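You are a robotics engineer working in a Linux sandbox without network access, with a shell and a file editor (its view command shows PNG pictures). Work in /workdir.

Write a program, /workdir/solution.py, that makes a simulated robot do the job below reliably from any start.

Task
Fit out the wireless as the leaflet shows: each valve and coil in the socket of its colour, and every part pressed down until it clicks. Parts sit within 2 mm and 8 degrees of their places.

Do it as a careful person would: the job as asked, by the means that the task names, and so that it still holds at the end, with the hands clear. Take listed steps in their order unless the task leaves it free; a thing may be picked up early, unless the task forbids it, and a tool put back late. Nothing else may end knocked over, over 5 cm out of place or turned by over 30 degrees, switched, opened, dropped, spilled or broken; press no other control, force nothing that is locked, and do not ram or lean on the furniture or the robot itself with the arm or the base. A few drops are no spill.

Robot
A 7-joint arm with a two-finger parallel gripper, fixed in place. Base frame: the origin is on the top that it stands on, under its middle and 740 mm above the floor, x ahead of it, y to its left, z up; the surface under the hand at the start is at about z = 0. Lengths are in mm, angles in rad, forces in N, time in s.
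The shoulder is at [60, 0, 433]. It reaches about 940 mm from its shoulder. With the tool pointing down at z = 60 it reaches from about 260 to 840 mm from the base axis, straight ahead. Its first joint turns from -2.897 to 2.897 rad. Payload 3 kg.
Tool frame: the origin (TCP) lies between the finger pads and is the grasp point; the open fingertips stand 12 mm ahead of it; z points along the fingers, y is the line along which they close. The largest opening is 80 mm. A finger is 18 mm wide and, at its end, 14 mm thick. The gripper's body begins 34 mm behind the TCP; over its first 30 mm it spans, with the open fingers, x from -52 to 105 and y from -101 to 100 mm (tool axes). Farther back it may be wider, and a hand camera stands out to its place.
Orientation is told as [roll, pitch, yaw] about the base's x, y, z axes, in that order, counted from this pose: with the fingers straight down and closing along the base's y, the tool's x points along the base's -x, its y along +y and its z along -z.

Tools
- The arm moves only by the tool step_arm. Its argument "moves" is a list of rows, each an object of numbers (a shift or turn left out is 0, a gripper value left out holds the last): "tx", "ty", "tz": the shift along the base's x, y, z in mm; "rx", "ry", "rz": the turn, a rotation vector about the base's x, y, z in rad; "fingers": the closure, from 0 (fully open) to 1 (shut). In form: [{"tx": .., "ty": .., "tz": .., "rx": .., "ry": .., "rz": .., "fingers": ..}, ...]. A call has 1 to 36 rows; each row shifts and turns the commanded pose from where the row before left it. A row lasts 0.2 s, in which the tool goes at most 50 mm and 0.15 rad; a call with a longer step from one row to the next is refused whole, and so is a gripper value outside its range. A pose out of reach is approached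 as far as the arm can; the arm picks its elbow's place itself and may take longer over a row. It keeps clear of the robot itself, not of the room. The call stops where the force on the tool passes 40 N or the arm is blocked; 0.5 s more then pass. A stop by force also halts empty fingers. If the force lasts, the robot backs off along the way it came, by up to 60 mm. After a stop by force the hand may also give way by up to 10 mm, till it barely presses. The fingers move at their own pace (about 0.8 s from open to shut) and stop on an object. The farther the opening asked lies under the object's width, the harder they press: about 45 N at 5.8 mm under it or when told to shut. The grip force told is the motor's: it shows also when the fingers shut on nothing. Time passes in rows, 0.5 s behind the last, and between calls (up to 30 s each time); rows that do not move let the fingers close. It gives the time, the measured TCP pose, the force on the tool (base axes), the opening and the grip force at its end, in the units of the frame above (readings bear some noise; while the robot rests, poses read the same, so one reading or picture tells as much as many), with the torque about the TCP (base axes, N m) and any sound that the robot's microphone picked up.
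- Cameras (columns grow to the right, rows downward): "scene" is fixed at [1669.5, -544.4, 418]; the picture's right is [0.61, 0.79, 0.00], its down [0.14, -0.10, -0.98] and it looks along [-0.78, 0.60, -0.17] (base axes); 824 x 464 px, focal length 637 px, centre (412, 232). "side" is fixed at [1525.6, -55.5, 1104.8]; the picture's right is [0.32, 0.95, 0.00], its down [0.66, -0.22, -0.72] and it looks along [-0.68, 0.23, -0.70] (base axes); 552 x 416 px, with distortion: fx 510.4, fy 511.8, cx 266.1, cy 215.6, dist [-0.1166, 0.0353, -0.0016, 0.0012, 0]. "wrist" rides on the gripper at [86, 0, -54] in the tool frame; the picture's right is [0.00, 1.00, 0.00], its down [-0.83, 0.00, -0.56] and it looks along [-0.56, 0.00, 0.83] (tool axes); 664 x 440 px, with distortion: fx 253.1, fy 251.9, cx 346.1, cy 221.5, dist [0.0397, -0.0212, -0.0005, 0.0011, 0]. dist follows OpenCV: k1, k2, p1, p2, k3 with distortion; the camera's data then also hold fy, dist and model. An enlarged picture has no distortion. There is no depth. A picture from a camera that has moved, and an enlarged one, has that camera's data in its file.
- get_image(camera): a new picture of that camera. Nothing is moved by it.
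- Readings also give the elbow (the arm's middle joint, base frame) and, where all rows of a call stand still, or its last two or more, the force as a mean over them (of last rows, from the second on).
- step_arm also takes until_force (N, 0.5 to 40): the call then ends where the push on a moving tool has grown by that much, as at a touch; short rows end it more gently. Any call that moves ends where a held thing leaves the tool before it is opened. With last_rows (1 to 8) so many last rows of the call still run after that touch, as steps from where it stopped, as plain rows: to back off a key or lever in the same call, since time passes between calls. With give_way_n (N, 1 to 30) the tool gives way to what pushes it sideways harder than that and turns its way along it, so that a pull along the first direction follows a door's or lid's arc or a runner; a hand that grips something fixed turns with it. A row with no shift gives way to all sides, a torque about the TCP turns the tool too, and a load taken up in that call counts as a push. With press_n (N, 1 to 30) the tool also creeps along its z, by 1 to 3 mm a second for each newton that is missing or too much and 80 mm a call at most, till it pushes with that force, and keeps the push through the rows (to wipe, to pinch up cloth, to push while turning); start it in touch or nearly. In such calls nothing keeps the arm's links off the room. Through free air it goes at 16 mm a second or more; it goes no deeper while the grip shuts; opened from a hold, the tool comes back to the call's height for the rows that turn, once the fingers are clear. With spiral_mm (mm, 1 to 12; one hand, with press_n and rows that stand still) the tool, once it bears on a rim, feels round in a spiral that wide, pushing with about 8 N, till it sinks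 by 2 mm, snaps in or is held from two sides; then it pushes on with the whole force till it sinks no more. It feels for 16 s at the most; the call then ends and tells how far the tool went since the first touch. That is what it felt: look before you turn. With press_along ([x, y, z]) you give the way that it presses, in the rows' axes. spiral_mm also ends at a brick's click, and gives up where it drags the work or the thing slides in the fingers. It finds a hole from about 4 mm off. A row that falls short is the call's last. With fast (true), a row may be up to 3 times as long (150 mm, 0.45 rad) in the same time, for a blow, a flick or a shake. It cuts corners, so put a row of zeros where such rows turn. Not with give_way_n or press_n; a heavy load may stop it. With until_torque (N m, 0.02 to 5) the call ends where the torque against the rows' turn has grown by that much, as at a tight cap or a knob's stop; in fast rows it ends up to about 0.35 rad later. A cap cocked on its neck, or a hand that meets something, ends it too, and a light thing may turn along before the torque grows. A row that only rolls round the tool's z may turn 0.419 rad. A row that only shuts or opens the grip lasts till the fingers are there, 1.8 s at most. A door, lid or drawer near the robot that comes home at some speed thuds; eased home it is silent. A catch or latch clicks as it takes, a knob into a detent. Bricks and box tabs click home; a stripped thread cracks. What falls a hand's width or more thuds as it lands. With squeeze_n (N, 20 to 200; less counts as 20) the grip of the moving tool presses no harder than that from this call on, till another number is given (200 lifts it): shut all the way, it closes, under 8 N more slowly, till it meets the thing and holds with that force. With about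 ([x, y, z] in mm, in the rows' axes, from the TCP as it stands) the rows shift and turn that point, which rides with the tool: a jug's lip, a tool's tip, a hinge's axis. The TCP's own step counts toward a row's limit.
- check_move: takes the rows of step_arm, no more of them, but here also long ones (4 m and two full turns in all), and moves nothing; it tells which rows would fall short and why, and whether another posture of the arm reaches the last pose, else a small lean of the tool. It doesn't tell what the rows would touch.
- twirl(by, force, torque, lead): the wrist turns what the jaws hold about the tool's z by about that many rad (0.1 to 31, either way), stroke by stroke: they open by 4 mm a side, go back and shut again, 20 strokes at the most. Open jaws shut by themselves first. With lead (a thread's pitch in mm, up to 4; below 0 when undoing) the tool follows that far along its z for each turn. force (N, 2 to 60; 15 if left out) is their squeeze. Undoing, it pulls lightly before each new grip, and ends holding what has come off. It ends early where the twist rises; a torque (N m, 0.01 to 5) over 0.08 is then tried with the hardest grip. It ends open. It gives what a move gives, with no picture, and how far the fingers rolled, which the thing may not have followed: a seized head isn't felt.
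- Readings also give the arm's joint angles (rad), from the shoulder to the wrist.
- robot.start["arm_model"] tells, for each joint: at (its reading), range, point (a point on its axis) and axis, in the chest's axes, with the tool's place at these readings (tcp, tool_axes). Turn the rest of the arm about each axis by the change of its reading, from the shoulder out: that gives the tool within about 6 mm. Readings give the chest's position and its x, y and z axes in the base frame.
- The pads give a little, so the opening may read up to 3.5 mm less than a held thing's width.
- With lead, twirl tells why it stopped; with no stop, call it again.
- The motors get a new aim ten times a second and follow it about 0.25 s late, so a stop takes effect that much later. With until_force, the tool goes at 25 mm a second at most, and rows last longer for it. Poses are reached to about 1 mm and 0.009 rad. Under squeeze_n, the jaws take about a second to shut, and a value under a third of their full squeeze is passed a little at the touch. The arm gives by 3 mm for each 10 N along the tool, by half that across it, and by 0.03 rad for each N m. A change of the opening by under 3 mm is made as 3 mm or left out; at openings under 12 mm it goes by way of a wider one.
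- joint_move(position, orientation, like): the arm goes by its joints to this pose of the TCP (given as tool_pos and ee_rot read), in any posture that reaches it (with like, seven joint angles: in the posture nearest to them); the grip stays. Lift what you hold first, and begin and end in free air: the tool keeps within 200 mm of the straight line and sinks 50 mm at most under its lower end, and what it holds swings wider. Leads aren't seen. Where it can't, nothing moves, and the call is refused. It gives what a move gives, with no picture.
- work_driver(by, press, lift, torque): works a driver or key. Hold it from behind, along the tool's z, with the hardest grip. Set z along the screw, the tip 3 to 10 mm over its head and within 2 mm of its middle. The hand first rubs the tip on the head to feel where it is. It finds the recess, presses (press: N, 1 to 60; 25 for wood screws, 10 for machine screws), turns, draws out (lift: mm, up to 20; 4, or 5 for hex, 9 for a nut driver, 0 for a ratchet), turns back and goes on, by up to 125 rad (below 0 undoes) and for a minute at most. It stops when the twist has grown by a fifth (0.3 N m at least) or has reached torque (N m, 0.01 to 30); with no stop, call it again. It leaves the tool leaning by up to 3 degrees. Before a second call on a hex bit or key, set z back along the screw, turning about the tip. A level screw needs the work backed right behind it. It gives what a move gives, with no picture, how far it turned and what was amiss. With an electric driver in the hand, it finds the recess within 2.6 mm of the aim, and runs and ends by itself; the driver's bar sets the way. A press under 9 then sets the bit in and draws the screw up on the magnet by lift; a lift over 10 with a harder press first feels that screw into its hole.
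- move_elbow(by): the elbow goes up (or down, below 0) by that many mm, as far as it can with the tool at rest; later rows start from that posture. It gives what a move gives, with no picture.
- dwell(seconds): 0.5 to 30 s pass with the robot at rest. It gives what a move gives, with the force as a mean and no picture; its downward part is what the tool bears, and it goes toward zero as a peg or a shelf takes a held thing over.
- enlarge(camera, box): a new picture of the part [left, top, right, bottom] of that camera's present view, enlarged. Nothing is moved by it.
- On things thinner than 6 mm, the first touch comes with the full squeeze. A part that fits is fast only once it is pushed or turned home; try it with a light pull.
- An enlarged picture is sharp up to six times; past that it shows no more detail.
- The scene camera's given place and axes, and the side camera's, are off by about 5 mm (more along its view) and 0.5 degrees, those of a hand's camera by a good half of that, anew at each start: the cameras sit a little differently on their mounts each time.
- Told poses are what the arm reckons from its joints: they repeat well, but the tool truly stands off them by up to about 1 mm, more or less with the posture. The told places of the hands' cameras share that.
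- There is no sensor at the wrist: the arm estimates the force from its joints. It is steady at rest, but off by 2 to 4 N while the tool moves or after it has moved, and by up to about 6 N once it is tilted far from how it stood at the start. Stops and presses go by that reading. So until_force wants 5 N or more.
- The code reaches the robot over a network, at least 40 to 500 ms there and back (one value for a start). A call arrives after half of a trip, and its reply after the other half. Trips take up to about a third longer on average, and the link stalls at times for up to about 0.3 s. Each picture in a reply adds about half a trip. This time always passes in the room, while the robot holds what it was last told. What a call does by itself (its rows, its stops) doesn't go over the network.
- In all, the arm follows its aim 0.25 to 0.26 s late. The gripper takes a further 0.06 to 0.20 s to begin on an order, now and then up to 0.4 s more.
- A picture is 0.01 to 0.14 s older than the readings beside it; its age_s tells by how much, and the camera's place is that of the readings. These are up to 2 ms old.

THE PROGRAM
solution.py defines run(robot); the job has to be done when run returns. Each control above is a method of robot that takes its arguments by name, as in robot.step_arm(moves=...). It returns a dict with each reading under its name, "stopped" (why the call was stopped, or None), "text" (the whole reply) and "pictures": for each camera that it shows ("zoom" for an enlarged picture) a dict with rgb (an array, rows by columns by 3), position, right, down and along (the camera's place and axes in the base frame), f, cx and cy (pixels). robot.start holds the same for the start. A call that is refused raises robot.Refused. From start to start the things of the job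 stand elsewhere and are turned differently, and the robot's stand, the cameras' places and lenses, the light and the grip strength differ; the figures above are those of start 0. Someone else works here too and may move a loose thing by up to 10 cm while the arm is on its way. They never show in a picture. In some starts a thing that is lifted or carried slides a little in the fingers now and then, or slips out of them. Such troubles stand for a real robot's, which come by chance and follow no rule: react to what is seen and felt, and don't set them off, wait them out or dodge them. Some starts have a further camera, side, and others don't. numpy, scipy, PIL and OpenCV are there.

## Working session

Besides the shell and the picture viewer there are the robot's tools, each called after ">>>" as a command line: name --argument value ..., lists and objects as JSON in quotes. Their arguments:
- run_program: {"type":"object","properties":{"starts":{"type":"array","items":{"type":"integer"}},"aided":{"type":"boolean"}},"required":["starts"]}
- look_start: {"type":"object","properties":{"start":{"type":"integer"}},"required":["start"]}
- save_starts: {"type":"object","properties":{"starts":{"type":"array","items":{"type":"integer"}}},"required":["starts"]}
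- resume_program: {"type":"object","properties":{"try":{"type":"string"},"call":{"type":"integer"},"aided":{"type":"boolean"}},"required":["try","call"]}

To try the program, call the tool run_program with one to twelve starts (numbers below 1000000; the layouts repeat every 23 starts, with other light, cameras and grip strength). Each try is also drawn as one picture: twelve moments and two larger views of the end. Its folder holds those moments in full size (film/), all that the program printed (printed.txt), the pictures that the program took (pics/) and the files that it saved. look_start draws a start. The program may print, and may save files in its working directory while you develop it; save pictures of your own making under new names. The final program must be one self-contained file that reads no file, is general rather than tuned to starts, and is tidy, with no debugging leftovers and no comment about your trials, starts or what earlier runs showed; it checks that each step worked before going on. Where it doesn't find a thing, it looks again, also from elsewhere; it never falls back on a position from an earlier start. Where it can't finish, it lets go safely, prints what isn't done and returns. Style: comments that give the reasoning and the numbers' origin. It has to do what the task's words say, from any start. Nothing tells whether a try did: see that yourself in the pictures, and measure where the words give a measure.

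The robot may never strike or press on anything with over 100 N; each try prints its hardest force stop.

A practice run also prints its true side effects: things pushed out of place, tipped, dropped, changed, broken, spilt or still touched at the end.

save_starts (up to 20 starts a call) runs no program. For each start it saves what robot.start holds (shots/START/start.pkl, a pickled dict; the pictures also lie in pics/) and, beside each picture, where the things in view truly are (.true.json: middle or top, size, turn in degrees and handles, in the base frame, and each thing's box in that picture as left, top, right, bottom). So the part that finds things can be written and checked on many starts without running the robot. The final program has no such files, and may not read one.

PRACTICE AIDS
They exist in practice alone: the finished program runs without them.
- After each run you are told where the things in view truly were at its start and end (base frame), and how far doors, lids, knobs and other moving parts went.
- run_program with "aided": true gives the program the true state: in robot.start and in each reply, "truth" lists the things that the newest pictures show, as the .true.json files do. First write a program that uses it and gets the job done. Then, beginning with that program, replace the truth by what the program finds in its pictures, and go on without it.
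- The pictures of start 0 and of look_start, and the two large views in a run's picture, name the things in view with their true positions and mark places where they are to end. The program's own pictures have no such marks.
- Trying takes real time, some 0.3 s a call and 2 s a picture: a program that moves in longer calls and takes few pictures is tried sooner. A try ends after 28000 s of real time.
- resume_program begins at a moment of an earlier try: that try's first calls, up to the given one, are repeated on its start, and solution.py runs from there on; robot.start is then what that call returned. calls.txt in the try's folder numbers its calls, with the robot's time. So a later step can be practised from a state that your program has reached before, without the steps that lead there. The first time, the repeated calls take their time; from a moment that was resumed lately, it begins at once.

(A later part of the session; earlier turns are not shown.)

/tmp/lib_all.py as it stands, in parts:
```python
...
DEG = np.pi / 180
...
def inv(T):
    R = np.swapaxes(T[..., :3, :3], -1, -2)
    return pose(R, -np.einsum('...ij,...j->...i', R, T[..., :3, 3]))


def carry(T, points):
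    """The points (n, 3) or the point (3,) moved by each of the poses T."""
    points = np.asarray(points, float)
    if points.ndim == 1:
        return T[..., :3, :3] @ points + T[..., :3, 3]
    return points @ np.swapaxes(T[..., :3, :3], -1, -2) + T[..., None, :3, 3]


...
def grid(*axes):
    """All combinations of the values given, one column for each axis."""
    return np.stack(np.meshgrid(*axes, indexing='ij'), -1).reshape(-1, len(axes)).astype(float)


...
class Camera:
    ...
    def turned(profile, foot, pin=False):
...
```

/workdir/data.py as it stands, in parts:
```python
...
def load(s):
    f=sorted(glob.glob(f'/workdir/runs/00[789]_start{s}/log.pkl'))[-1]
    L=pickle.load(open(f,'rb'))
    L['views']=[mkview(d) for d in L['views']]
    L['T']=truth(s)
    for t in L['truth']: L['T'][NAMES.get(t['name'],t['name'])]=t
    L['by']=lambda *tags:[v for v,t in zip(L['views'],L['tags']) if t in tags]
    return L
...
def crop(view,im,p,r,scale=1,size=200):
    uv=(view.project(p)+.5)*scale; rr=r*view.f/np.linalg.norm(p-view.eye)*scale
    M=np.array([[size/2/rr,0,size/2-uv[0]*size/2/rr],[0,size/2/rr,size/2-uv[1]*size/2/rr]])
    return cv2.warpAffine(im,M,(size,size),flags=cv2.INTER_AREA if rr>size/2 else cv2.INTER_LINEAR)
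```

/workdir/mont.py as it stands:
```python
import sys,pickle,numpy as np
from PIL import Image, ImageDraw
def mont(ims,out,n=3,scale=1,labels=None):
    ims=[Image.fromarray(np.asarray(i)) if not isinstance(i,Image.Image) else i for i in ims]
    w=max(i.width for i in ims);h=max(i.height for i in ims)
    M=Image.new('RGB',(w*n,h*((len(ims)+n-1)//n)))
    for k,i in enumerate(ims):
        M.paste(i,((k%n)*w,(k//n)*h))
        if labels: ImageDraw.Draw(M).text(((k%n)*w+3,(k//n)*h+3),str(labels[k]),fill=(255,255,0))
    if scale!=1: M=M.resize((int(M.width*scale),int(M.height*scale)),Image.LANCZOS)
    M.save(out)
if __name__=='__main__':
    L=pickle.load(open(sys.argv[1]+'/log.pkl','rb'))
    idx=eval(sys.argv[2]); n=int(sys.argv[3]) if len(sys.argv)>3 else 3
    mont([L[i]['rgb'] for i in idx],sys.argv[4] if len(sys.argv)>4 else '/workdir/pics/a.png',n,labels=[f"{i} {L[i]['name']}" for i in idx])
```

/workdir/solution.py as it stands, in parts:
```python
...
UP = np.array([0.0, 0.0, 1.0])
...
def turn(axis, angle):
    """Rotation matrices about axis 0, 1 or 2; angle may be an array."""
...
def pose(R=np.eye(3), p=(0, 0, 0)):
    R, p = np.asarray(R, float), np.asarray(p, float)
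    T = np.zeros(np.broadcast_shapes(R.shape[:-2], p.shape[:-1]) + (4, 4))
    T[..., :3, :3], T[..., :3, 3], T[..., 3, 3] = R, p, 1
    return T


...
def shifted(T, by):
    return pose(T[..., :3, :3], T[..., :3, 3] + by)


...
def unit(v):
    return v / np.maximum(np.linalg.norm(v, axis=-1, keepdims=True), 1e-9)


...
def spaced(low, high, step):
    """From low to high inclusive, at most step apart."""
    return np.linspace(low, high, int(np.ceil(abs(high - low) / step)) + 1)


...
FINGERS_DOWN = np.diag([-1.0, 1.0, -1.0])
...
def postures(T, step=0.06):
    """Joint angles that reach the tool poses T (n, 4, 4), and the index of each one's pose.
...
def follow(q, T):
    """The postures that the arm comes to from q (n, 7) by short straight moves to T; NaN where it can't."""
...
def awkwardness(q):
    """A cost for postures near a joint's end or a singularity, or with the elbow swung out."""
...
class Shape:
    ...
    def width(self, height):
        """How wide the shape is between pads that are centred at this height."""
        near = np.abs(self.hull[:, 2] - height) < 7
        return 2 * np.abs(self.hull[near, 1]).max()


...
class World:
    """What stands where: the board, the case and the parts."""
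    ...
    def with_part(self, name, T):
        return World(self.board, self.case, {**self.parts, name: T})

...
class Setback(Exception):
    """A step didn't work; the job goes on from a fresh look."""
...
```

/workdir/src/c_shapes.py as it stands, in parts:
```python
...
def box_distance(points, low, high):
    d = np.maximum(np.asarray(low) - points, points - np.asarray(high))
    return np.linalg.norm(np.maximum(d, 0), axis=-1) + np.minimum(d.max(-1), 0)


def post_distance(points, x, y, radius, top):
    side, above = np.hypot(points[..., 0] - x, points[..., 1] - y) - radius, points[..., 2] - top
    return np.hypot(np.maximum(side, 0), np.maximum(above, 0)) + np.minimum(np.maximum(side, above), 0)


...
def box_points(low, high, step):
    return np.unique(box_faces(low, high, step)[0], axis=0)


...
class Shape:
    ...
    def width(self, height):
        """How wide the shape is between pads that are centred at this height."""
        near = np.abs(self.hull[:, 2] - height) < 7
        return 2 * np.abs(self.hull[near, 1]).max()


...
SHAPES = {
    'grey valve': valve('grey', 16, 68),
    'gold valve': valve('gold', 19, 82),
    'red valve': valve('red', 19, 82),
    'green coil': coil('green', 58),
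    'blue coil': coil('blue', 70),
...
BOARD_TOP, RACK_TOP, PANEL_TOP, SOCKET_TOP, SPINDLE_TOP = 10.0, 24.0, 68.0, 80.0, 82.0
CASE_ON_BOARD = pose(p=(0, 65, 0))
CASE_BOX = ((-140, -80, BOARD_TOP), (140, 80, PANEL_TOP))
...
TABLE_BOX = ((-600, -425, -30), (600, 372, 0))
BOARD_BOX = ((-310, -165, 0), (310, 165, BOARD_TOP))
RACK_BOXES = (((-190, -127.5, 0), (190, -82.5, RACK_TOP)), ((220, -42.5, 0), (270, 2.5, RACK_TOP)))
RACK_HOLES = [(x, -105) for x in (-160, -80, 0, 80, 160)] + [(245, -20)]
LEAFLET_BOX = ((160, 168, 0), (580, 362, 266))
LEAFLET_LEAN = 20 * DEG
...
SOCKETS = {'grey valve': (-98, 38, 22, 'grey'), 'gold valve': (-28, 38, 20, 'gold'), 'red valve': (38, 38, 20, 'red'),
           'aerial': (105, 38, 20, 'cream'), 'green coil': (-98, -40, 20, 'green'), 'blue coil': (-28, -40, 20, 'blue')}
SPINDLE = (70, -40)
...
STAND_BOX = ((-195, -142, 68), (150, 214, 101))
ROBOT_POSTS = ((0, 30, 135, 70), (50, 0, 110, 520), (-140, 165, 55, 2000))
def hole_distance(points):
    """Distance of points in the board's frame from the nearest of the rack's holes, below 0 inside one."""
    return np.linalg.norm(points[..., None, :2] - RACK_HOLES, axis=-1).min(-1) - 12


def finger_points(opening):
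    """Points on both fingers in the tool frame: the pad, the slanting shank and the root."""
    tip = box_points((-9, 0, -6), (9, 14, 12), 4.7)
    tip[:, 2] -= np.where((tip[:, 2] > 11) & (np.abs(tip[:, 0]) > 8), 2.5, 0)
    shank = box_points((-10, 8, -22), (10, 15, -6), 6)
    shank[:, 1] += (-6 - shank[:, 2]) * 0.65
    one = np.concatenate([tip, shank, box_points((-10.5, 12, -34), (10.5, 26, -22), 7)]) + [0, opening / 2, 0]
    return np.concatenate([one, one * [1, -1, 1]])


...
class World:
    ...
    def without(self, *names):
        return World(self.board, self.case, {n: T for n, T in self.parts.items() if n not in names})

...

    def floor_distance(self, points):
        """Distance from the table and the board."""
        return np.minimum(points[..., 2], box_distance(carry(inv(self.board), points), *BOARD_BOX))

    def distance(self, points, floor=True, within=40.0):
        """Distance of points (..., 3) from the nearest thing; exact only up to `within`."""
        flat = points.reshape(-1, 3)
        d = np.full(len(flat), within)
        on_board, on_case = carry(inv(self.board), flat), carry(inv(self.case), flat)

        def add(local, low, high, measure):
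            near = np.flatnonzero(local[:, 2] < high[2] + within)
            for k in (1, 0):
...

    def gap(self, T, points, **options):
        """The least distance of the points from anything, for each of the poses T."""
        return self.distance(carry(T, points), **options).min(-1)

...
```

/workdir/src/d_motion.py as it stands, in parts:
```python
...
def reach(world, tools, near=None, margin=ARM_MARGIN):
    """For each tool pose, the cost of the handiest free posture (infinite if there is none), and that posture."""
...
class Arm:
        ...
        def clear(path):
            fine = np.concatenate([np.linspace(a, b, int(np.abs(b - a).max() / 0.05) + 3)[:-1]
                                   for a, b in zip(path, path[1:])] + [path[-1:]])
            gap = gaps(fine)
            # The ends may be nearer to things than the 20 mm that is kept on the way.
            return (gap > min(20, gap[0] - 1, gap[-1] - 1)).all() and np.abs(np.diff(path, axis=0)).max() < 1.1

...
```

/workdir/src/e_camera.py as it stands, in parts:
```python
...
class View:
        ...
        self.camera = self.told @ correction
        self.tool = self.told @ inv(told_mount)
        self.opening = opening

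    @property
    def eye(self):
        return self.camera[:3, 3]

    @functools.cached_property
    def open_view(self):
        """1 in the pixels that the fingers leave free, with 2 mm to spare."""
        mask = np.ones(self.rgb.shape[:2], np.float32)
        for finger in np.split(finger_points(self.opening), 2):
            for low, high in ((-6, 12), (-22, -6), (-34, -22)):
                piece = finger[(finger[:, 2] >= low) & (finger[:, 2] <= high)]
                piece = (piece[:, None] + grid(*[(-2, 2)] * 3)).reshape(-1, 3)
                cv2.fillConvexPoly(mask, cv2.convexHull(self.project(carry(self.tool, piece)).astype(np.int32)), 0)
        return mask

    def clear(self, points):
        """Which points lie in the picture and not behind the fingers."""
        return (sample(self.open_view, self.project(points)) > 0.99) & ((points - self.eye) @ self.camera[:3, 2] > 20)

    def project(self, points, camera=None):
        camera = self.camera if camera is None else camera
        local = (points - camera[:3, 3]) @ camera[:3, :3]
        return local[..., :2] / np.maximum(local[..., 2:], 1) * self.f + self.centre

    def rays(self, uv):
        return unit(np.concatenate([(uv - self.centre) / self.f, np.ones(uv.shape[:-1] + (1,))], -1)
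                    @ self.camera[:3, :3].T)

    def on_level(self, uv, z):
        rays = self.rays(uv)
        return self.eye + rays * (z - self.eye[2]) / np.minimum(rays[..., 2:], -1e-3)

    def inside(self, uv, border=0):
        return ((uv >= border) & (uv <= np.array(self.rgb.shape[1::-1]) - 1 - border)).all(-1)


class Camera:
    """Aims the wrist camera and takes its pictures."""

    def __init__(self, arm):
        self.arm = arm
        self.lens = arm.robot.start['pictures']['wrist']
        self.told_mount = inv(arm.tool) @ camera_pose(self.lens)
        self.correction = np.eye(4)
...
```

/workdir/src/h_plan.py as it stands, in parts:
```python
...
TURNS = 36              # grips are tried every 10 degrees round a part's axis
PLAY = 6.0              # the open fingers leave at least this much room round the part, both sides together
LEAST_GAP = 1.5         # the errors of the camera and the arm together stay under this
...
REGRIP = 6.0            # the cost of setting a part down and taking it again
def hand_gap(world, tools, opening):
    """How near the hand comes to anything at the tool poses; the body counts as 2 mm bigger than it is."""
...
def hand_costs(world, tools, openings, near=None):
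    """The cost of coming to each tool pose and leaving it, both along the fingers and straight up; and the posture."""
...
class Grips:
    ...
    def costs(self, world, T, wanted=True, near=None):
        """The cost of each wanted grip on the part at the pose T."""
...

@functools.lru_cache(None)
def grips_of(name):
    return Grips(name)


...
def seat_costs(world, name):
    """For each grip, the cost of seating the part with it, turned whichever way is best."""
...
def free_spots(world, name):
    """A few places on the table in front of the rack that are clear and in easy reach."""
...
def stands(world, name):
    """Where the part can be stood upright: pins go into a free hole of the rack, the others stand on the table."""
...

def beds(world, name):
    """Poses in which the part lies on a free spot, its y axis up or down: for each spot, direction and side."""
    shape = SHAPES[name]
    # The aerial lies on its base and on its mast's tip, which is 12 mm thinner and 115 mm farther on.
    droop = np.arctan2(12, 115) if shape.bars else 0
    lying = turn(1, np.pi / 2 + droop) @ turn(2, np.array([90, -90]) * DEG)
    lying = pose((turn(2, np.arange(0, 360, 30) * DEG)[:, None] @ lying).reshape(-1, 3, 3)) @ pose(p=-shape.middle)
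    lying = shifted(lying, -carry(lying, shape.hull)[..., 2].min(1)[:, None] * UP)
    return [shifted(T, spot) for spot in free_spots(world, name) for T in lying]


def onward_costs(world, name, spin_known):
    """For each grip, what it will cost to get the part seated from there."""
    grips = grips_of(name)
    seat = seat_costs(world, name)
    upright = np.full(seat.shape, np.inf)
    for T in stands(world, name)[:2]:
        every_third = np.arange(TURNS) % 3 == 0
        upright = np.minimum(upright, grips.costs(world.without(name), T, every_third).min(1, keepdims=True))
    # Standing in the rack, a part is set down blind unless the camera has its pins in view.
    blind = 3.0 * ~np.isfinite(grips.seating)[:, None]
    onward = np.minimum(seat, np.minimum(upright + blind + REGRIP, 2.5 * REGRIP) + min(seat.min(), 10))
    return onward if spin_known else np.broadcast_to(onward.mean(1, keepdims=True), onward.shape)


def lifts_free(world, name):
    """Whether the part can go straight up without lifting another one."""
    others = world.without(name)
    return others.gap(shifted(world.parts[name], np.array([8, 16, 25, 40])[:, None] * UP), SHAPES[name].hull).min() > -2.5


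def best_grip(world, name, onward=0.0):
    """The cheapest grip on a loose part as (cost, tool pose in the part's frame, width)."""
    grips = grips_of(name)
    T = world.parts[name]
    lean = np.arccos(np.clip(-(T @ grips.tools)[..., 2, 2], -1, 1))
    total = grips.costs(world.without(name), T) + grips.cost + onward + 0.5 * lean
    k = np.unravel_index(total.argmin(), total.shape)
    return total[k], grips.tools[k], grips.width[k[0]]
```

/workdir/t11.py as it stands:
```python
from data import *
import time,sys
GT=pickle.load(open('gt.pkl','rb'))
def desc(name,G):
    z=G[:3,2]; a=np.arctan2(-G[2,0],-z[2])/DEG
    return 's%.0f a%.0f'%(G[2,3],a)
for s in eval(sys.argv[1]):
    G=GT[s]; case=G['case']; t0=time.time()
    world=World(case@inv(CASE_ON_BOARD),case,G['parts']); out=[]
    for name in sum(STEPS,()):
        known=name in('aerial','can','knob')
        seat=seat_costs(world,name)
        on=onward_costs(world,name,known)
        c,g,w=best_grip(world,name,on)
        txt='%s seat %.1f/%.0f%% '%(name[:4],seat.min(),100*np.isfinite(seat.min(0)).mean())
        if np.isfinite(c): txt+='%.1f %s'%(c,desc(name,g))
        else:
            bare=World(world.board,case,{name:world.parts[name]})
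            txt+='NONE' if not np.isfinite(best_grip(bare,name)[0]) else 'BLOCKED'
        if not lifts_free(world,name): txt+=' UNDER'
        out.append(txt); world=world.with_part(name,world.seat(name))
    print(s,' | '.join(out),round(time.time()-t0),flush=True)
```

```bash
cd /workdir && python - <<'EOF'
p='/workdir/src/c_shapes.py'; s=open(p).read()
s=s.replace('''        near = np.abs(self.hull[:, 2] - height) < 7
        return 2 * np.abs(self.hull[near, 1]).max()
''','''        radii = np.interp(height + np.array([-7, 0, 7]), self.z, self.r)
        return 2 * max([radii.max()] + [high[1] for _, high in self.bars])
''')
i=s.index("    def distance(self, points, floor=True, within=40.0):"); j=s.index("    def gap(self, T, points")
s=s[:i]+'''    @functools.cached_property
    def solids(self):
        """Each thing as (its frame, a box round it in that frame, its distance function)."""
        def box(corners):
            return corners, lambda p: box_distance(p, *corners)

        def post(x, y, r, top):
            return ((x - r, y - r, 0), (x + r, y + r, top)), lambda p: post_distance(p, x, y, r, top)

        def rack(corners):
            return corners, lambda p: np.maximum(box_distance(p, *corners), -hole_distance(p))

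        def leaflet(p):
            front = (LEAFLET_BOX[0][1] - p[:, 1]) * np.cos(LEAFLET_LEAN) + p[:, 2] * np.sin(LEAFLET_LEAN)
            return np.maximum(box_distance(p, *LEAFLET_BOX), front)

        on_case = [box(CASE_BOX), post(*SPINDLE, 3, SPINDLE_TOP)] + [post(*s[:3], SOCKET_TOP) for s in SOCKETS.values()]
        solids = ([(self.board,) + solid for solid in [rack(c) for c in RACK_BOXES] + [(LEAFLET_BOX, leaflet)]]
                  + [(self.case,) + solid for solid in on_case]
                  + [(np.eye(4),) + solid for solid in [box(STAND_BOX)] + [post(*p) for p in ROBOT_POSTS]]
                  + [(T, (SHAPES[n].hull.min(0) - 1, SHAPES[n].hull.max(0) + 1), SHAPES[n].distance)
                     for n, T in self.parts.items()] + [(self.board,) + box(BOARD_BOX)])
        corners = [carry(T, grid(*np.transpose(bounds))) for T, bounds, _ in solids]
        return [(inv(T), c.min(0), c.max(0), measure) for (T, _, measure), c in zip(solids, corners)]

    def distance(self, points, floor=True, within=40.0):
        """Distance of points (..., 3) from the nearest thing; exact only up to `within`."""
        flat = points.reshape(-1, 3)
        x, y, z = np.ascontiguousarray(flat.T, np.float32)
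        d = np.minimum(z, within) if floor else np.full(len(z), within, np.float32)
        span = np.array([(c.min(initial=np.inf) - within, c.max(initial=-np.inf) + within) for c in (x, y, z)])
        for to_local, low, high, measure in self.solids if floor else self.solids[:-1]:
            if (low < span[:, 1]).all() and (high > span[:, 0]).all():
                low, high = (low - within).tolist(), (high + within).tolist()
                near = np.flatnonzero((z < high[2]) & (x > low[0]) & (x < high[0]) & (y > low[1]) & (y < high[1]))
                d[near] = np.minimum(d[near], measure(carry(to_local, flat[near])))
        return d.reshape(points.shape[:-1])

'''+s[j:]
s=s.replace('''    d = np.maximum(np.asarray(low) - points, points - np.asarray(high))
    return np.linalg.norm(np.maximum(d, 0), axis=-1) + np.minimum(d.max(-1), 0)
''','''    x, y, z = [np.abs(points[..., k] - (low[k] + high[k]) / 2) - (high[k] - low[k]) / 2 for k in range(3)]
    return np.sqrt(x.clip(0) ** 2 + y.clip(0) ** 2 + z.clip(0) ** 2) + np.minimum(np.maximum(np.maximum(x, y), z), 0)
''')
s=s.replace('''    return np.linalg.norm(points[..., None, :2] - RACK_HOLES, axis=-1).min(-1) - 12''','''    return np.sqrt(np.min([(points[..., 0] - x) ** 2 + (points[..., 1] - y) ** 2 for x, y in RACK_HOLES], 0)) - 12''')
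s=s.replace('''    def floor_distance(self, points):
        """Distance from the table and the board."""
        return np.minimum(points[..., 2], box_distance(carry(inv(self.board), points), *BOARD_BOX))

''','')
open(p,'w').write(s)
p='/workdir/src/h_plan.py'; s=open(p).read()
s=s.replace('''    total = grips.costs(world.without(name), T) + grips.cost + onward + 0.5 * lean
    k =''','''    least, total = grips.cost + onward + 0.5 * lean, np.full(lean.shape, np.inf)
    # The likeliest grips are tried first, and the others only while they could still be better.
    levels = np.sort(least[np.isfinite(least) & (lean < np.pi / 2)])[::500].tolist() + [np.inf]
    for low, high in zip(levels, levels[1:]):
        if low < total.min() - 1:
            total = np.minimum(total, least + grips.costs(world.without(name), T, (least >= low) & (least < high)))
    k =''')
open(p,'w').write(s)
EOF
export OMP_NUM_THREADS=1 OPENBLAS_NUM_THREADS=1; python -m cProfile -s tottime t11.py "[0,1]" | head -30
```

```text
0 grey seat 0.0/100% 5.6 s43 a70 | can seat 0.0/100% 1.5 s73 a50 | gold seat 0.0/100% 16.9 s8 a110 | red  seat 0.0/100% 19.1 s36 a90 | aeri seat 0.0/11% 1.4 s114 a10 | gree seat 0.0/100% 4.0 s58 a50 | blue seat 0.0/100% 7.1 s70 a55 | knob seat 0.0/100% 0.6 s24 a30 35
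1 grey seat 0.0/100% 9.7 s40 a60 | can seat 0.0/100% NONE | gold seat 0.0/100% NONE | red  seat 0.0/100% 16.0 s47 a100 | aeri seat 0.0/11% 1.4 s114 a10 | gree seat 0.0/100% NONE | blue seat 0.0/100% 3.9 s68 a50 | knob seat 0.0/100% BLOCKED 21
         25620830 function calls (25602588 primitive calls) in 56.262 seconds

   Ordered by: internal time

   ncalls  tottime  percall  cumtime  percall filename:lineno(function)
    46682    8.771    0.000    8.855    0.000 lib_all.py:49(carry)
     3759    6.607    0.002   14.475    0.004 lib_all.py:441(distance)
      230    4.727    0.021    7.620    0.033 lib_all.py:117(postures)
   208151    3.603    0.000    3.603    0.000 {method 'reduce' of 'numpy.ufunc' objects}
    18892    3.032    0.000    4.214    0.000 lib_all.py:275(distance)
    10966    2.571    0.000    2.708    0.000 lib_all.py:25(turn)
    31308    2.011    0.000    2.011    0.000 {built-in method numpy.ascontiguousarray}
   514064    1.817    0.000    2.736    0.000 _stride_tricks_impl.py:340(_broadcast_to)
   330657    1.806    0.000    2.570    0.000 function_base.py:26(linspace)
    20888    1.511    0.000    1.511    0.000 {method 'nonzero' of 'numpy.ndarray' objects}
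      379    1.440    0.004    4.607    0.012 lib_all.py:458(arm_gap)
   173977    0.877    0.000    0.992    0.000 shape_base.py:380(stack)
    27807    0.828    0.000    0.828    0.000 {method 'sort' of 'numpy.ndarray' objects}
    11383    0.811    0.000    1.082    0.000 lib_all.py:191(box_distance)
    27553    0.810    0.000   11.715    0.000 lib_all.py:201(box_faces)
      230    0.800    0.003    1.916    0.008 lib_all.py:170(awkwardness)
   171226    0.789    0.000    4.891    0.000 _function_base_impl.py:5134(meshgrid)
   165350    0.625    0.000    1.053    0.000 _shape_base_impl.py:1211(tile)
   330657    0.601    0.000    3.248    0.000 lib_all.py:86(spaced)
     1619    0.592    0.000    2.272    0.001 _linalg.py:2623(norm)
      230    0.578    0.003   15.630    0.068 lib_all.py:485(reach)
      379    0.556    0.001    0.564    0.001 _linalg.py:1689(svd)
    97775    0.475    0.000    0.475    0.000 _methods.py:98(_clip)
```

```bash
cd /workdir && python - <<'EOF'
p='/workdir/src/c_shapes.py'; s=open(p).read()
s=s.replace('''def finger_points(opening):
    """Points on both fingers in the tool frame: the pad, the slanting shank and the root."""
''','''@functools.cache
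def one_finger():
    """Points on a shut finger in the tool frame: the pad, the slanting shank and the root."""
''')
s=s.replace('''    one = np.concatenate([tip, shank, box_points((-10.5, 12, -34), (10.5, 26, -22), 7)]) + [0, opening / 2, 0]
''','''    return np.concatenate([tip, shank, box_points((-10.5, 12, -34), (10.5, 26, -22), 7)])


def finger_points(opening):
    one = one_finger() + [0, opening / 2, 0]
''')
open(p,'w').write(s)
EOF
sed -i 's/@functools.lru_cache(None)/@functools.cache/' src/h_plan.py
export OMP_NUM_THREADS=1 OPENBLAS_NUM_THREADS=1; python t11.py "range(2,12)" > /tmp/a.txt & sleep 1; python t11.py "range(12,23)" > /tmp/b.txt; wait; cat /tmp/a.txt /tmp/b.txt | sed 's/seat //g; s/0.0\/100% //g'
```

```text
2 grey 12.4 s39 a70 | can 2.2 s73 a60 | gold 4.5 s58 a55 | red  0.7 s45 a45 | aeri 0.0/11% 10.9 s129 a55 | gree 16.1 s37 a70 | blue 7.8 s70 a50 | knob 1.4 s24 a10 21
3 grey 2.2 s39 a50 | can 2.0 s67 a55 | gold NONE | red  19.2 s12 a-70 | aeri 0.0/11% 20.0 s35 a110 | gree 6.3 s37 a55 | blue 3.0 s71 a45 | knob 0.6 s24 a25 17
4 grey 16.4 s10 a90 | can 4.0 s66 a60 | gold 10.8 s60 a50 | red  1.2 s40 a45 | aeri 0.0/11% 1.4 s114 a10 | gree NONE | blue 3.9 s71 a45 | knob 0.7 s24 a20 16
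5 grey 6.7 s38 a60 | can 3.1 s50 a70 | gold 16.2 s55 a-90 | red  0.7 s49 a35 | aeri 0.0/11% 16.6 s10 a90 | gree 3.8 s59 a40 | blue 7.5 s68 a60 | knob 0.6 s24 a20 16
6 grey 21.2 s10 a90 | can 4.9 s84 a45 | gold 16.1 s10 a90 | red  BLOCKED | aeri 0.0/11% 1.4 s114 a10 | gree 7.1 s36 a70 | blue 4.8 s70 a60 | knob 8.7 s24 a-10 17
7 grey 2.6 s39 a55 | can 3.7 s42 a70 | gold 1.5 s52 a50 | red  16.2 s10 a-90 | aeri 0.0/11% 19.1 s8 a120 | gree 13.7 s38 a60 | blue 3.9 s68 a50 | knob 1.6 s24 a10 20
8 grey BLOCKED | can 1.1 s73 a50 | gold 10.4 s45 a45 | red  0.6 s53 a40 | aeri 0.0/11% 5.1 s126 a70 | gree 2.9 s56 a50 | blue NONE | knob 2.3 s21 a10 22
9 grey 1.9 s42 a45 | can 2.9 s50 a70 | gold 6.0 s58 a55 | red  10.1 s59 a60 | aeri 0.0/11% 15.1 s42 a55 | gree 17.9 s9 a100 | blue 5.6 s68 a60 | knob 1.1 s24 a20 20
10 grey 1.9 s44 a50 | can 2.1 s81 a55 | gold 1.3 s45 a45 | red  1.6 s40 a45 | aeri 0.0/11% 1.7 s125 a50 | gree 5.3 s40 a55 | blue 5.7 s41 a50 | knob 0.6 s24 a20 18
11 grey 2.4 s39 a55 | can 1.6 s81 a50 | gold 1.6 s54 a50 | red  0.7 s45 a45 | aeri 0.0/11% 1.4 s114 a10 | gree NONE | blue 5.9 s71 a45 | knob BLOCKED 19
12 grey 14.5 s15 a55 | can 1.4 s67 a50 | gold 1.1 s45 a45 | red  0.7 s45 a45 | aeri 0.0/11% 15.6 s38 a55 | gree 3.2 s39 a50 | blue 5.2 s68 a60 | knob 5.8 s27 a-20 24
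13 grey 2.0 s42 a50 | can 4.1 s48 a80 | gold 10.1 s44 a-80 | red  11.6 s56 a-80 | aeri 0.0/11% 21.2 s10 a90 | gree 2.8 s39 a50 | blue 4.9 s71 a40 | knob 10.2 s24 a-0 22
14 grey 2.0 s40 a40 | can 2.7 s66 a60 | gold 11.4 s38 a-70 | red  6.9 s58 a60 | aeri 0.0/11% 6.3 s126 a70 | gree 3.0 s37 a50 | blue 5.2 s68 a60 | knob 0.8 s24 a30 18
15 grey 16.0 s42 a-80 | can 3.5 s42 a70 | gold 12.8 s51 a-90 | red  14.4 s55 a-90 | aeri 0.0/11% 17.7 s7 a130 | gree 6.4 s37 a55 | blue 2.8 s71 a40 | knob BLOCKED 17
16 grey 4.8 s44 a50 | can 3.0 s50 a70 | gold 1.9 s52 a50 | red  14.6 s41 a-80 | aeri 0.0/11% 13.1 s38 a-80 | gree 0.2/100% 6.1 s37 a50 | blue 6.3 s42 a55 | knob 0.1/100% 2.2 s24 a10 18
17 grey 0.6 s38 a35 | can 1.5 s67 a50 | gold 3.3 s40 a45 | red  15.8 s55 a-90 | aeri 0.0/11% 16.8 s10 a100 | gree 4.9 s40 a55 | blue 3.1 s71 a45 | knob 0.6 s24 a25 19
18 grey 2.0 s45 a45 | can 1.6 s67 a50 | gold 4.3 s43 a45 | red  12.2 s41 a-80 | aeri 0.0/11% 7.3 s35 a-70 | gree 3.4 s56 a50 | blue 4.4 s68 a50 | knob 1.0 s24 a30 22
19 grey 10.5 s39 a70 | can 3.0 s50 a70 | gold 1.0 s53 a45 | red  11.6 s37 a-80 | aeri 0.0/11% 7.0 s126 a70 | gree 3.1 s40 a55 | blue 4.1 s71 a40 | knob 0.6 s24 a20 18
20 grey 5.6 s39 a55 | can 3.9 s83 a55 | gold 8.3 s58 a60 | red  3.9 s54 a55 | aeri 0.0/11% 16.1 s34 a-80 | gree NONE | blue 3.3 s71 a45 | knob 2.5 s21 a10 17
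21 grey 19.3 s10 a-90 | can 1.1 s73 a50 | gold 9.7 s44 a-80 | red  12.1 s38 a-70 | aeri 0.0/11% 4.3 s127 a50 | gree 3.3 s44 a50 | blue 3.2 s71 a40 | knob 1.4 s24 a30 18
22 grey 19.1 s36 a-90 | can 1.1 s73 a50 | gold 2.2 s51 a50 | red  17.1 s37 a-80 | aeri 0.0/11% 1.8 s113 a45 | gree 0.4/100% 6.6 s42 a55 | blue 0.1/100% NONE | knob 0.1/100% 1.0 s24 a10 18
```

```bash
cd /workdir && cat > t12.py <<'EOF'
from data import *
np.set_printoptions(suppress=True,precision=0,linewidth=160)
GT=pickle.load(open('gt.pkl','rb')); ims=[]; lab=[]
for s,name in ((1,'can'),(1,'gold valve'),(1,'green coil'),(3,'gold valve'),(4,'green coil'),(8,'blue coil'),(8,'red valve'),(11,'green coil'),(20,'green coil'),(22,'blue coil'),(7,'red valve'),(22,'red valve'),(13,'green coil'),(6,'red valve'),(8,'grey valve')):
    G=GT[s]; case=G['case']; board=case@inv(CASE_ON_BOARD); sh=SHAPES[name]
    T=inv(board)@G['parts'][name]; H=carry(inv(case)@G['parts'][name],sh.hull)
    print(s,name,carry(T,sh.middle),'az %.0f tilt %.0f wall %.1f rack %.1f'%(np.arctan2(T[1,2],T[0,2])/DEG,np.arccos(T[2,2])/DEG,box_distance(H,*CASE_BOX).min(),box_distance(carry(T,sh.hull),*RACK_BOXES[0]).min()),'robot',inv(board)[:2,3])
    D=load(s); c=carry(G['parts'][name],sh.middle)
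    vs=[v for v in D['by']('survey','cal') if v.clear(c)]
    v=max(vs,key=lambda v:v.f/np.linalg.norm(v.eye-c)*(0.3+(carry(inv(board),v.eye)[1]<0))*min(1,np.min([*v.project(c),*(np.array([664,441])-v.project(c))])/80))
    ims.append(crop(v,v.rgb.astype(np.uint8),c,110,1,330)); lab.append(f'{s} {name}')
mont(ims,'pics/a.png',5,labels=lab)
EOF
python t12.py
```

```text
1 can [-170.    8.   35.] az 96 tilt 91 wall 2.1 rack 41.3 robot [-431.  140.]
1 gold valve [-10. -34.  28.] az 1 tilt 91 wall -0.5 rack 30.0 robot [-431.  140.]
1 green coil [-101.  -47.   29.] az -16 tilt 90 wall 10.1 rack 8.5 robot [-431.  140.]
3 gold valve [ 29. -52.  28.] az 169 tilt 89 wall 14.2 rack 8.8 robot [-481. -311.]
4 green coil [ 10. -50.  29.] az 171 tilt 90 wall 11.6 rack 13.1 robot [-480. -309.]
8 blue coil [ 81. -52.  28.] az -8 tilt 90 wall 17.2 rack 6.2 robot [-481.  189.]
8 red valve [140. -43.  51.] az 104 tilt 39 wall -0.5 rack 5.4 robot [-481.  189.]
11 green coil [ -2. -56.  28.] az 34 tilt 90 wall 6.5 rack 0.2 robot [-482.  190.]
20 green coil [-125.  -47.   28.] az -15 tilt 89 wall 11.3 rack 9.4 robot [-479.  140.]
22 blue coil [-111.  -55.   28.] az 151 tilt 90 wall 3.7 rack 0.2 robot [ 419. -311.]
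7 red valve [143. -37.  28.] az 172 tilt 88 wall 0.8 rack 24.8 robot [-480.  189.]
22 red valve [154. -37.  28.] az 172 tilt 89 wall -0.1 rack 25.5 robot [ 419. -311.]
13 green coil [136. -53.  38.] az 91 tilt 54 wall -1.2 rack 1.8 robot [-430.  189.]
6 red valve [232. -84.  24.] az -25 tilt 90 wall 67.7 rack 2.7 robot [-481.  240.]
8 grey valve [-288. -100.   25.] az -6 tilt 86 wall 136.6 rack 58.7 robot [-481.  189.]
```

View /workdir/pics/a.png

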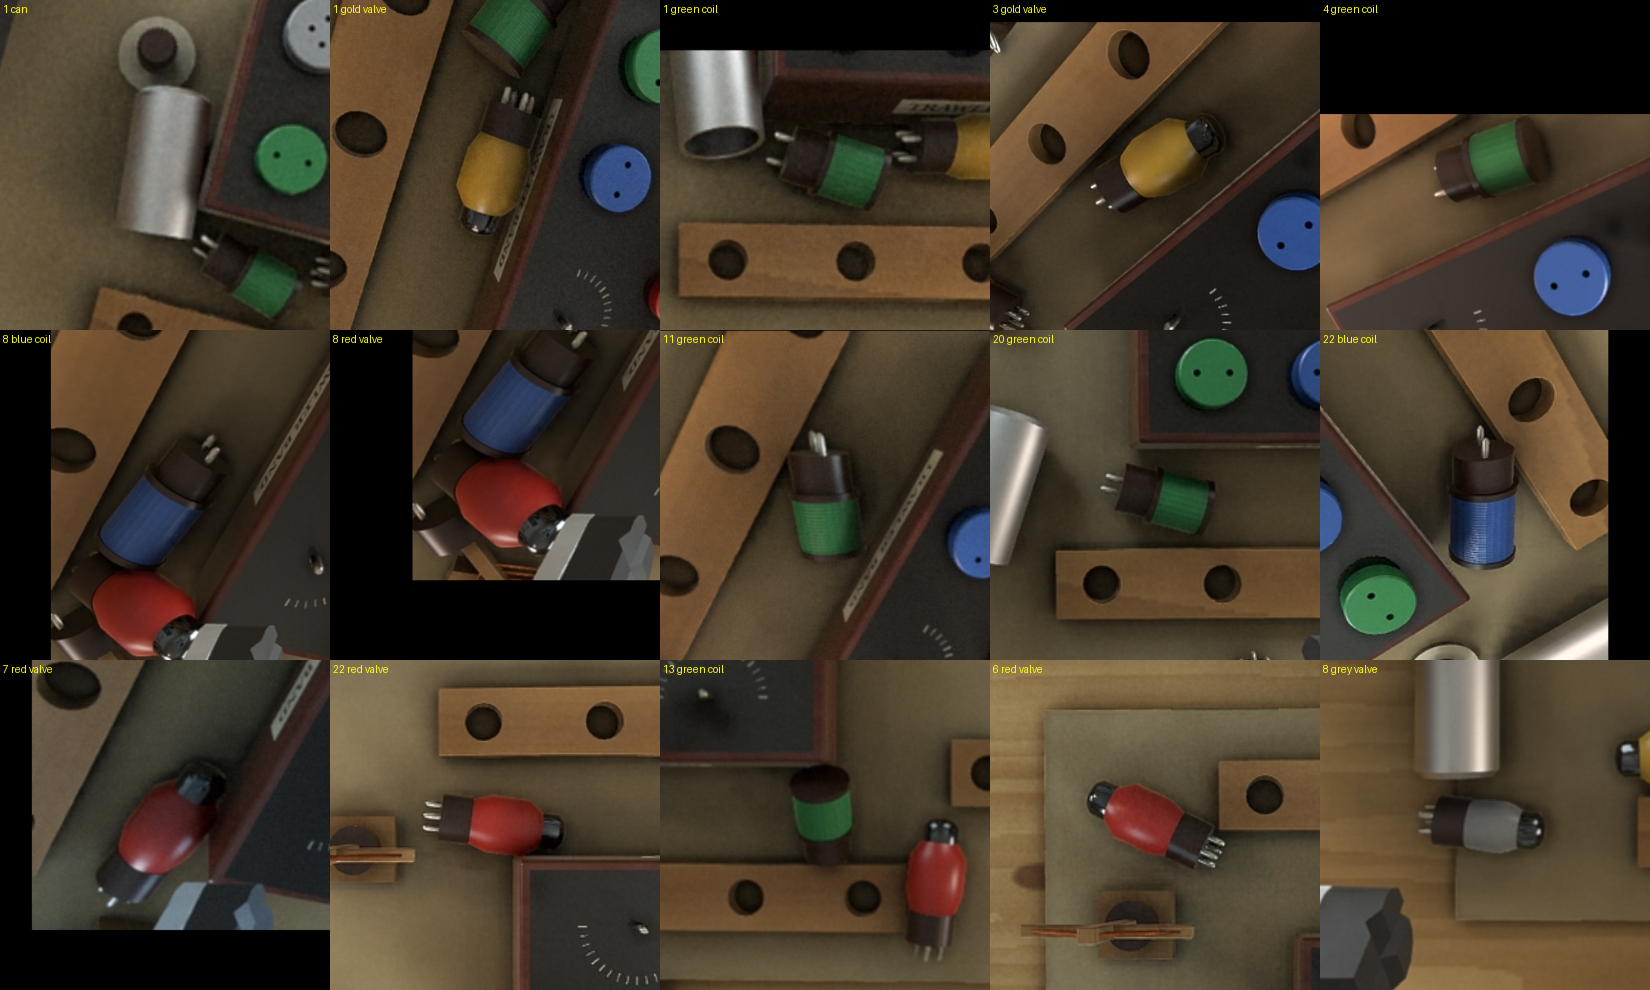

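```bash
cd /workdir
python - <<'EOF'
p='/workdir/src/h_plan.py'; s=open(p).read()
i=s.index("def beds(world, name):"); j=s.index("def onward_costs(")
s=s[:i]+'''def beds(world, name):
    """Poses in which the part lies on a free spot: a row for each spot and direction, a column for each roll."""
    shape = SHAPES[name]
    # The aerial lies flat, on its base and on its mast's tip, which is 12 mm thinner and 115 mm farther on.
    droop, rolls = (np.arctan2(12, 115), np.array([90, 270])) if shape.bars else (0, np.arange(0, 360, 10))
    lying = turn(2, np.arange(0, 360, 30) * DEG)[:, None] @ turn(1, np.pi / 2 + droop) @ turn(2, rolls * DEG)
    lying = pose(lying) @ pose(p=-shape.middle)
    lying = shifted(lying, -carry(lying, shape.hull)[..., 2].min(-1)[..., None] * UP)
    return [row for spot in free_spots(world, name)[:2] for row in shifted(lying, spot)]


'''+s[j:]
s=s.replace('''def onward_costs(world, name, spin_known):
    """For each grip, what it will cost to get the part seated from there."""
    grips = grips_of(name)
    seat = seat_costs(world, name)
''','''def onward_costs(world, name, seat):
    """For each grip, what it will cost to get the part seated from there, given the seat's costs."""
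    grips = grips_of(name)
''').replace('''    onward = np.minimum(seat, np.minimum(upright + blind + REGRIP, 2.5 * REGRIP) + min(seat.min(), 10))
    return onward if spin_known else np.broadcast_to(onward.mean(1, keepdims=True), onward.shape)
''','''    return np.minimum(seat, np.minimum(upright + blind + REGRIP, 2.5 * REGRIP) + min(seat.min(), 10))


def any_spin(name, costs):
    """The costs to expect while it isn't known how the pins are turned."""
    hidden = len(SHAPES[name].pins) and not SHAPES[name].bars
    return np.broadcast_to(costs.mean(1, keepdims=True), costs.shape) if hidden else costs
''')
s+='''

def can_take(world, name):
    return lifts_free(world, name) and np.isfinite(best_grip(world, name)[0])


def placing_costs(world, name, in_hand, width, places, near=None):
    """The cost of bringing the held part down to each of the places and letting go, and the postures."""
    tools = places @ inv(in_hand)
    costs, q = np.full(len(places), np.inf), np.zeros((len(places), 7))
    some = tools[:, 2, 2] < 0.1
    costs[some], q[some] = hand_costs(world, tools[some], np.full(some.sum(), width + PLAY), near)
    return costs, q


def best_parking(world, name, in_hand, width, onward, spin_known, shun):
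    """Where to set the held part down so that the next grip is a good one, as (pose, posture), or None.

    The place has to be well away from the points in shun.
    """
    grips, options = grips_of(name), []
    spins = pose(turn(2, np.arange(TURNS) * 2 * np.pi / TURNS))

    def allowed(T):
        return all(np.linalg.norm(T[:2, 3] - point[:2]) > 150 for point in shun)

    for T in filter(allowed, stands(world, name)):
        costs, q = placing_costs(world, name, in_hand, width, T @ spins)
        costs[world.gap(shifted(T @ spins, 15 * UP), SHAPES[name].hull) < 3] = np.inf
        if np.isfinite(costs).any():
            # The hand's room round a standing part doesn't depend on how that is turned: one table serves all spins.
            table = np.full(grips.cost.shape, np.inf)
            kinds = np.isfinite(grips.seating)
            table[kinds] = hand_costs(world, (T @ grips.tools[kinds]).reshape(-1, 4, 4),
                                      np.repeat(grips.width[kinds] + PLAY, TURNS))[0].reshape(-1, TURNS)
            ahead = grips.cost + (onward if spin_known else any_spin(name, onward))
            # The spin may change by a step while the part is let go and taken again.
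            ahead = ahead if SHAPES[name].bars else ndimage.maximum_filter1d(ahead, 3, axis=1, mode='wrap')
            costs += [(np.roll(table, -k, 1) + ahead).min() for k in range(TURNS)]
            options.append((costs.min(), T @ spins[costs.argmin()], q[costs.argmin()]))
    if min([option[0] for option in options] + [np.inf]) > REGRIP:
        for row in beds(world, name):
            costs, q = placing_costs(world, name, in_hand, width, row)
            k = costs.argmin()
            if np.isfinite(costs[k]) and allowed(row[k]):
                again = best_grip(world.with_part(name, row[k]), name, any_spin(name, onward))[0]
                options.append((costs[k] + min(again, 40), row[k], q[k]))
    options = [option for option in options if np.isfinite(option[0])]
    return min(options, key=lambda option: option[0])[1:] if options else None


def best_push(world, name, movable=()):
    """A straight push with shut fingers that slides the part to where it can be taken, or None.

    It is given as (tool pose at the start, posture, the stroke).  The parts named movable may be shoved along.
    """
    shape, T = SHAPES[name], world.parts[name]
    others, track = world.without(name), world.without(name, *movable)
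    level = T[:3, 2] * [1, 1, 0]
    ways = [world.board[:3, 0], world.board[:3, 1]] + [unit(level)] * bool(np.linalg.norm(level) > 0.5)
    options = []
    for way in ways + [-way for way in ways]:
        lengths = spaced(10, 280, 10)
        path = shifted(T, lengths[:, None] * way)
        on_table = box_distance(carry(inv(world.board) @ path, shape.middle) * [1, 1, 0], *np.multiply(TABLE_BOX, 0.8)) <= 0
        free = np.minimum.accumulate((track.gap(path, shape.hull, floor=False) > -3) & on_table)
        length = next((length for length, there in list(zip(lengths[free], path[free]))[1::2]
                       if can_take(track.with_part(name, there), name)), None)
        if length is None:
            continue
        length = min(length + 20, lengths[free][-1])
        ends = carry(T, np.outer([shape.bottom, shape.top], UP))
        rear = (ends @ way).argmin()
        target = (ends[rear] + ends.mean(0)) / 2 if abs(way @ level) > 0.5 else ends.mean(0)
        quarter, sideways, forward, height = grid(range(4), (-30, -15, 0, 15, 30), (-20, 0, 20), (4, 10)).T
        tools = pose(turn(2, np.arctan2(way[1], way[0])) @ turn(0, sideways * DEG) @ turn(1, forward * DEG)
                     @ turn(2, quarter * np.pi / 2) @ FINGERS_DOWN, target) @ pose(p=(0, 0, -6))
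        lowest = carry(T, shape.hull)[:, 2].min() + height
        tools = shifted(tools, (lowest - carry(tools, finger_points(0))[..., 2].min(1))[:, None] * UP)
        # Start as near behind the part as the hand can come down without touching it.
        behind = shifted(tools[:, None], -spaced(20, 110, 3)[:, None] * way)
        clear = shape.distance(carry(inv(T) @ behind, finger_points(0)[::2])).min(-1) > 5
        tools = behind[np.arange(len(tools)), clear.argmax(1)][clear.any(1)]
        gap = np.min([hand_gap(world, shifted(tools, up * UP), 0) for up in (0, 15, 35)], 0)
        for step in spaced(10, length + 6, 15):
            some = gap > LEAST_GAP
            gap[some] = np.minimum(gap[some], hand_gap(others, shifted(tools[some], step * way), 0))
        tools, gap = tools[gap > LEAST_GAP], gap[gap > LEAST_GAP]
        costs, q = reach(others, tools)
        some = np.isfinite(costs)
        if some.any():
            last = follow(q[some], shifted(tools[some], length * way))
            costs[some] += np.nan_to_num(awkwardness(last), nan=np.inf, posinf=np.inf)
            # A part rolls off when pushed from the side, and a valve swerves when pushed on its dome.
            costs += (8 * np.exp(-gap / 2.5) + 2 * (1 + tools[:, 2, 2]) + length / 60
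                      + 4 * np.linalg.norm(np.cross(way, level)) + 1.5 * (rear and name.endswith('valve')))
            k = costs.argmin()
            options.append((costs[k], tools[k], q[k], (length + 6) * way))
    options = [option for option in options if np.isfinite(option[0])]
    return min(options, key=lambda option: option[0])[1:] if options else None


def way_to_free(world, name, loose):
    """What to do about a part that can't be taken: (a part to take away, None) or (a part to push, the push)."""
    middles = {n: carry(world.parts[n], SHAPES[n].middle) for n in list(loose) + [name]}
    apart = {n: np.linalg.norm(middles[n] - middles[name]) for n in loose if n != name}
    near = sorted((n for n in apart if apart[n] < 220), key=apart.get)
    handy = [n for n in near if can_take(world, n)]
    for other in handy:
        if can_take(world.without(other), name):
            return other, None
    if handy and can_take(world.without(*handy), name):
        return handy[0], None
    push = best_push(world, name)
    if push:
        return name, push
    for other in handy:
        if best_push(world.without(other), name):
            return other, None
    for other in [name] + [n for n in near if n not in handy]:
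        push = best_push(world, other, [n for n in loose if n != other])
        if push:
            return other, push
    if handy:
        return handy[0], None
    raise Setback(f'no way to take the {name}')
'''
open(p,'w').write(s)
EOF
cat > t13.py <<'EOF'
from data import *
import time,sys
np.set_printoptions(suppress=True,precision=1,linewidth=160)
GT=pickle.load(open('gt.pkl','rb'))
for s,name in eval(sys.argv[1]):
    G=GT[s]; case=G['case']; t0=time.time()
    world=World(case@inv(CASE_ON_BOARD),case,G['parts'])
    for it in range(6):
        if can_take(world,name): print(s,name,'takeable',round(time.time()-t0)); break
        try: other,push=way_to_free(world,name,list(world.parts))
        except Setback as e: print(s,e); break
        if push is None: print(s,name,'remove',other); world=world.without(other)
        else:
            B=inv(world.board)@push[0]; st=world.board[:3,:3].T@push[2]
            print(s,name,'push',other,'tcp',B[:3,3],'z',B[:3,2],'y',B[:3,1],'stroke',st,round(time.time()-t0),flush=True)
            world=world.with_part(other,shifted(world.parts[other],push[2]-6*unit(push[2])))
EOF
export OMP_NUM_THREADS=1 OPENBLAS_NUM_THREADS=1; python t13.py "[(1,'can'),(1,'gold valve'),(1,'green coil'),(3,'gold valve'),(6,'red valve')]" > /tmp/a.txt 2>&1 & sleep 1; python t13.py "[(4,'green coil'),(8,'blue coil'),(11,'green coil'),(20,'green coil'),(22,'blue coil'),(8,'grey valve'),(1,'knob'),(11,'knob'),(15,'knob')]" > /tmp/b.txt 2>&1; wait; cat /tmp/a.txt /tmp/b.txt
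```

```text
1 can remove knob
1 can push can tcp [-164.2  -61.4   35.3] z [ 0.2  0.4 -0.9] y [ 0.2 -0.9 -0.3] stroke [-15.5 145.2   0. ] 6
1 can takeable 7
1 gold valve push can tcp [-169.1  -61.5   35.3] z [ 0.2  0.3 -0.9] y [ 0.1 -0.9 -0.3] stroke [  0. 146.   0.] 25
1 gold valve push green coil tcp [-46.2 -65.9  32.3] z [ 0.1  0.5 -0.9] y [ 1.  -0.3 -0. ] stroke [-82.5  24.2   0. ] 43
1 gold valve push gold valve tcp [-76.8 -37.3  31.8] z [-0.   0.5 -0.9] y [ 1.  0. -0.] stroke [186.    1.7   0. ] 49
1 gold valve takeable 49
1 green coil push can tcp [-169.1  -61.5   35.3] z [ 0.2  0.3 -0.9] y [ 0.1 -0.9 -0.3] stroke [  0. 146.   0.] 8
1 green coil push green coil tcp [-46.2 -65.9  32.3] z [ 0.1  0.5 -0.9] y [ 1.  -0.3 -0. ] stroke [-82.5  24.2   0. ] 10
1 green coil takeable 10
3 gold valve push gold valve tcp [-38.3 -49.   32.2] z [-0.   0.3 -1. ] y [-1.  0.  0.] stroke [116.  -0.   0.] 6
3 gold valve takeable 6
6 red valve remove aerial
6 red valve takeable 2
4 green coil push green coil tcp [-50.8 -50.9  32.3] z [ 0.   0.5 -0.9] y [ 1. -0. -0.] stroke [186.   0.   0.] 5
4 green coil remove aerial
4 green coil takeable 8
8 blue coil remove red valve
8 blue coil push blue coil tcp [ 26.3 -45.9  34.5] z [ 0.   0.3 -1. ] y [0.1 1.  0.3] stroke [45.5 -6.6  0. ] 21
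8 blue coil takeable 21
11 green coil remove red valve
11 green coil push green coil tcp [-54.6 -67.7  31.6] z [-0.   0.3 -1. ] y [ 1. -0. -0.] stroke [186.   0.   0.] 17
11 green coil takeable 18
20 green coil push green coil tcp [-65.4 -52.4  36.1] z [-0.3  0.2 -0.9] y [-0.9 -0.1  0.3] stroke [-46.  -0.   0.] 4
20 green coil takeable 4
22 blue coil push blue coil tcp [-52.4 -66.6  31.6] z [-0.   0.3 -1. ] y [-1.  0.  0.] stroke [-66.   0.   0.] 6
22 blue coil takeable 6
8 grey valve remove can
8 grey valve takeable 0
1 knob takeable 0
11 knob takeable 0
15 knob takeable 0
```

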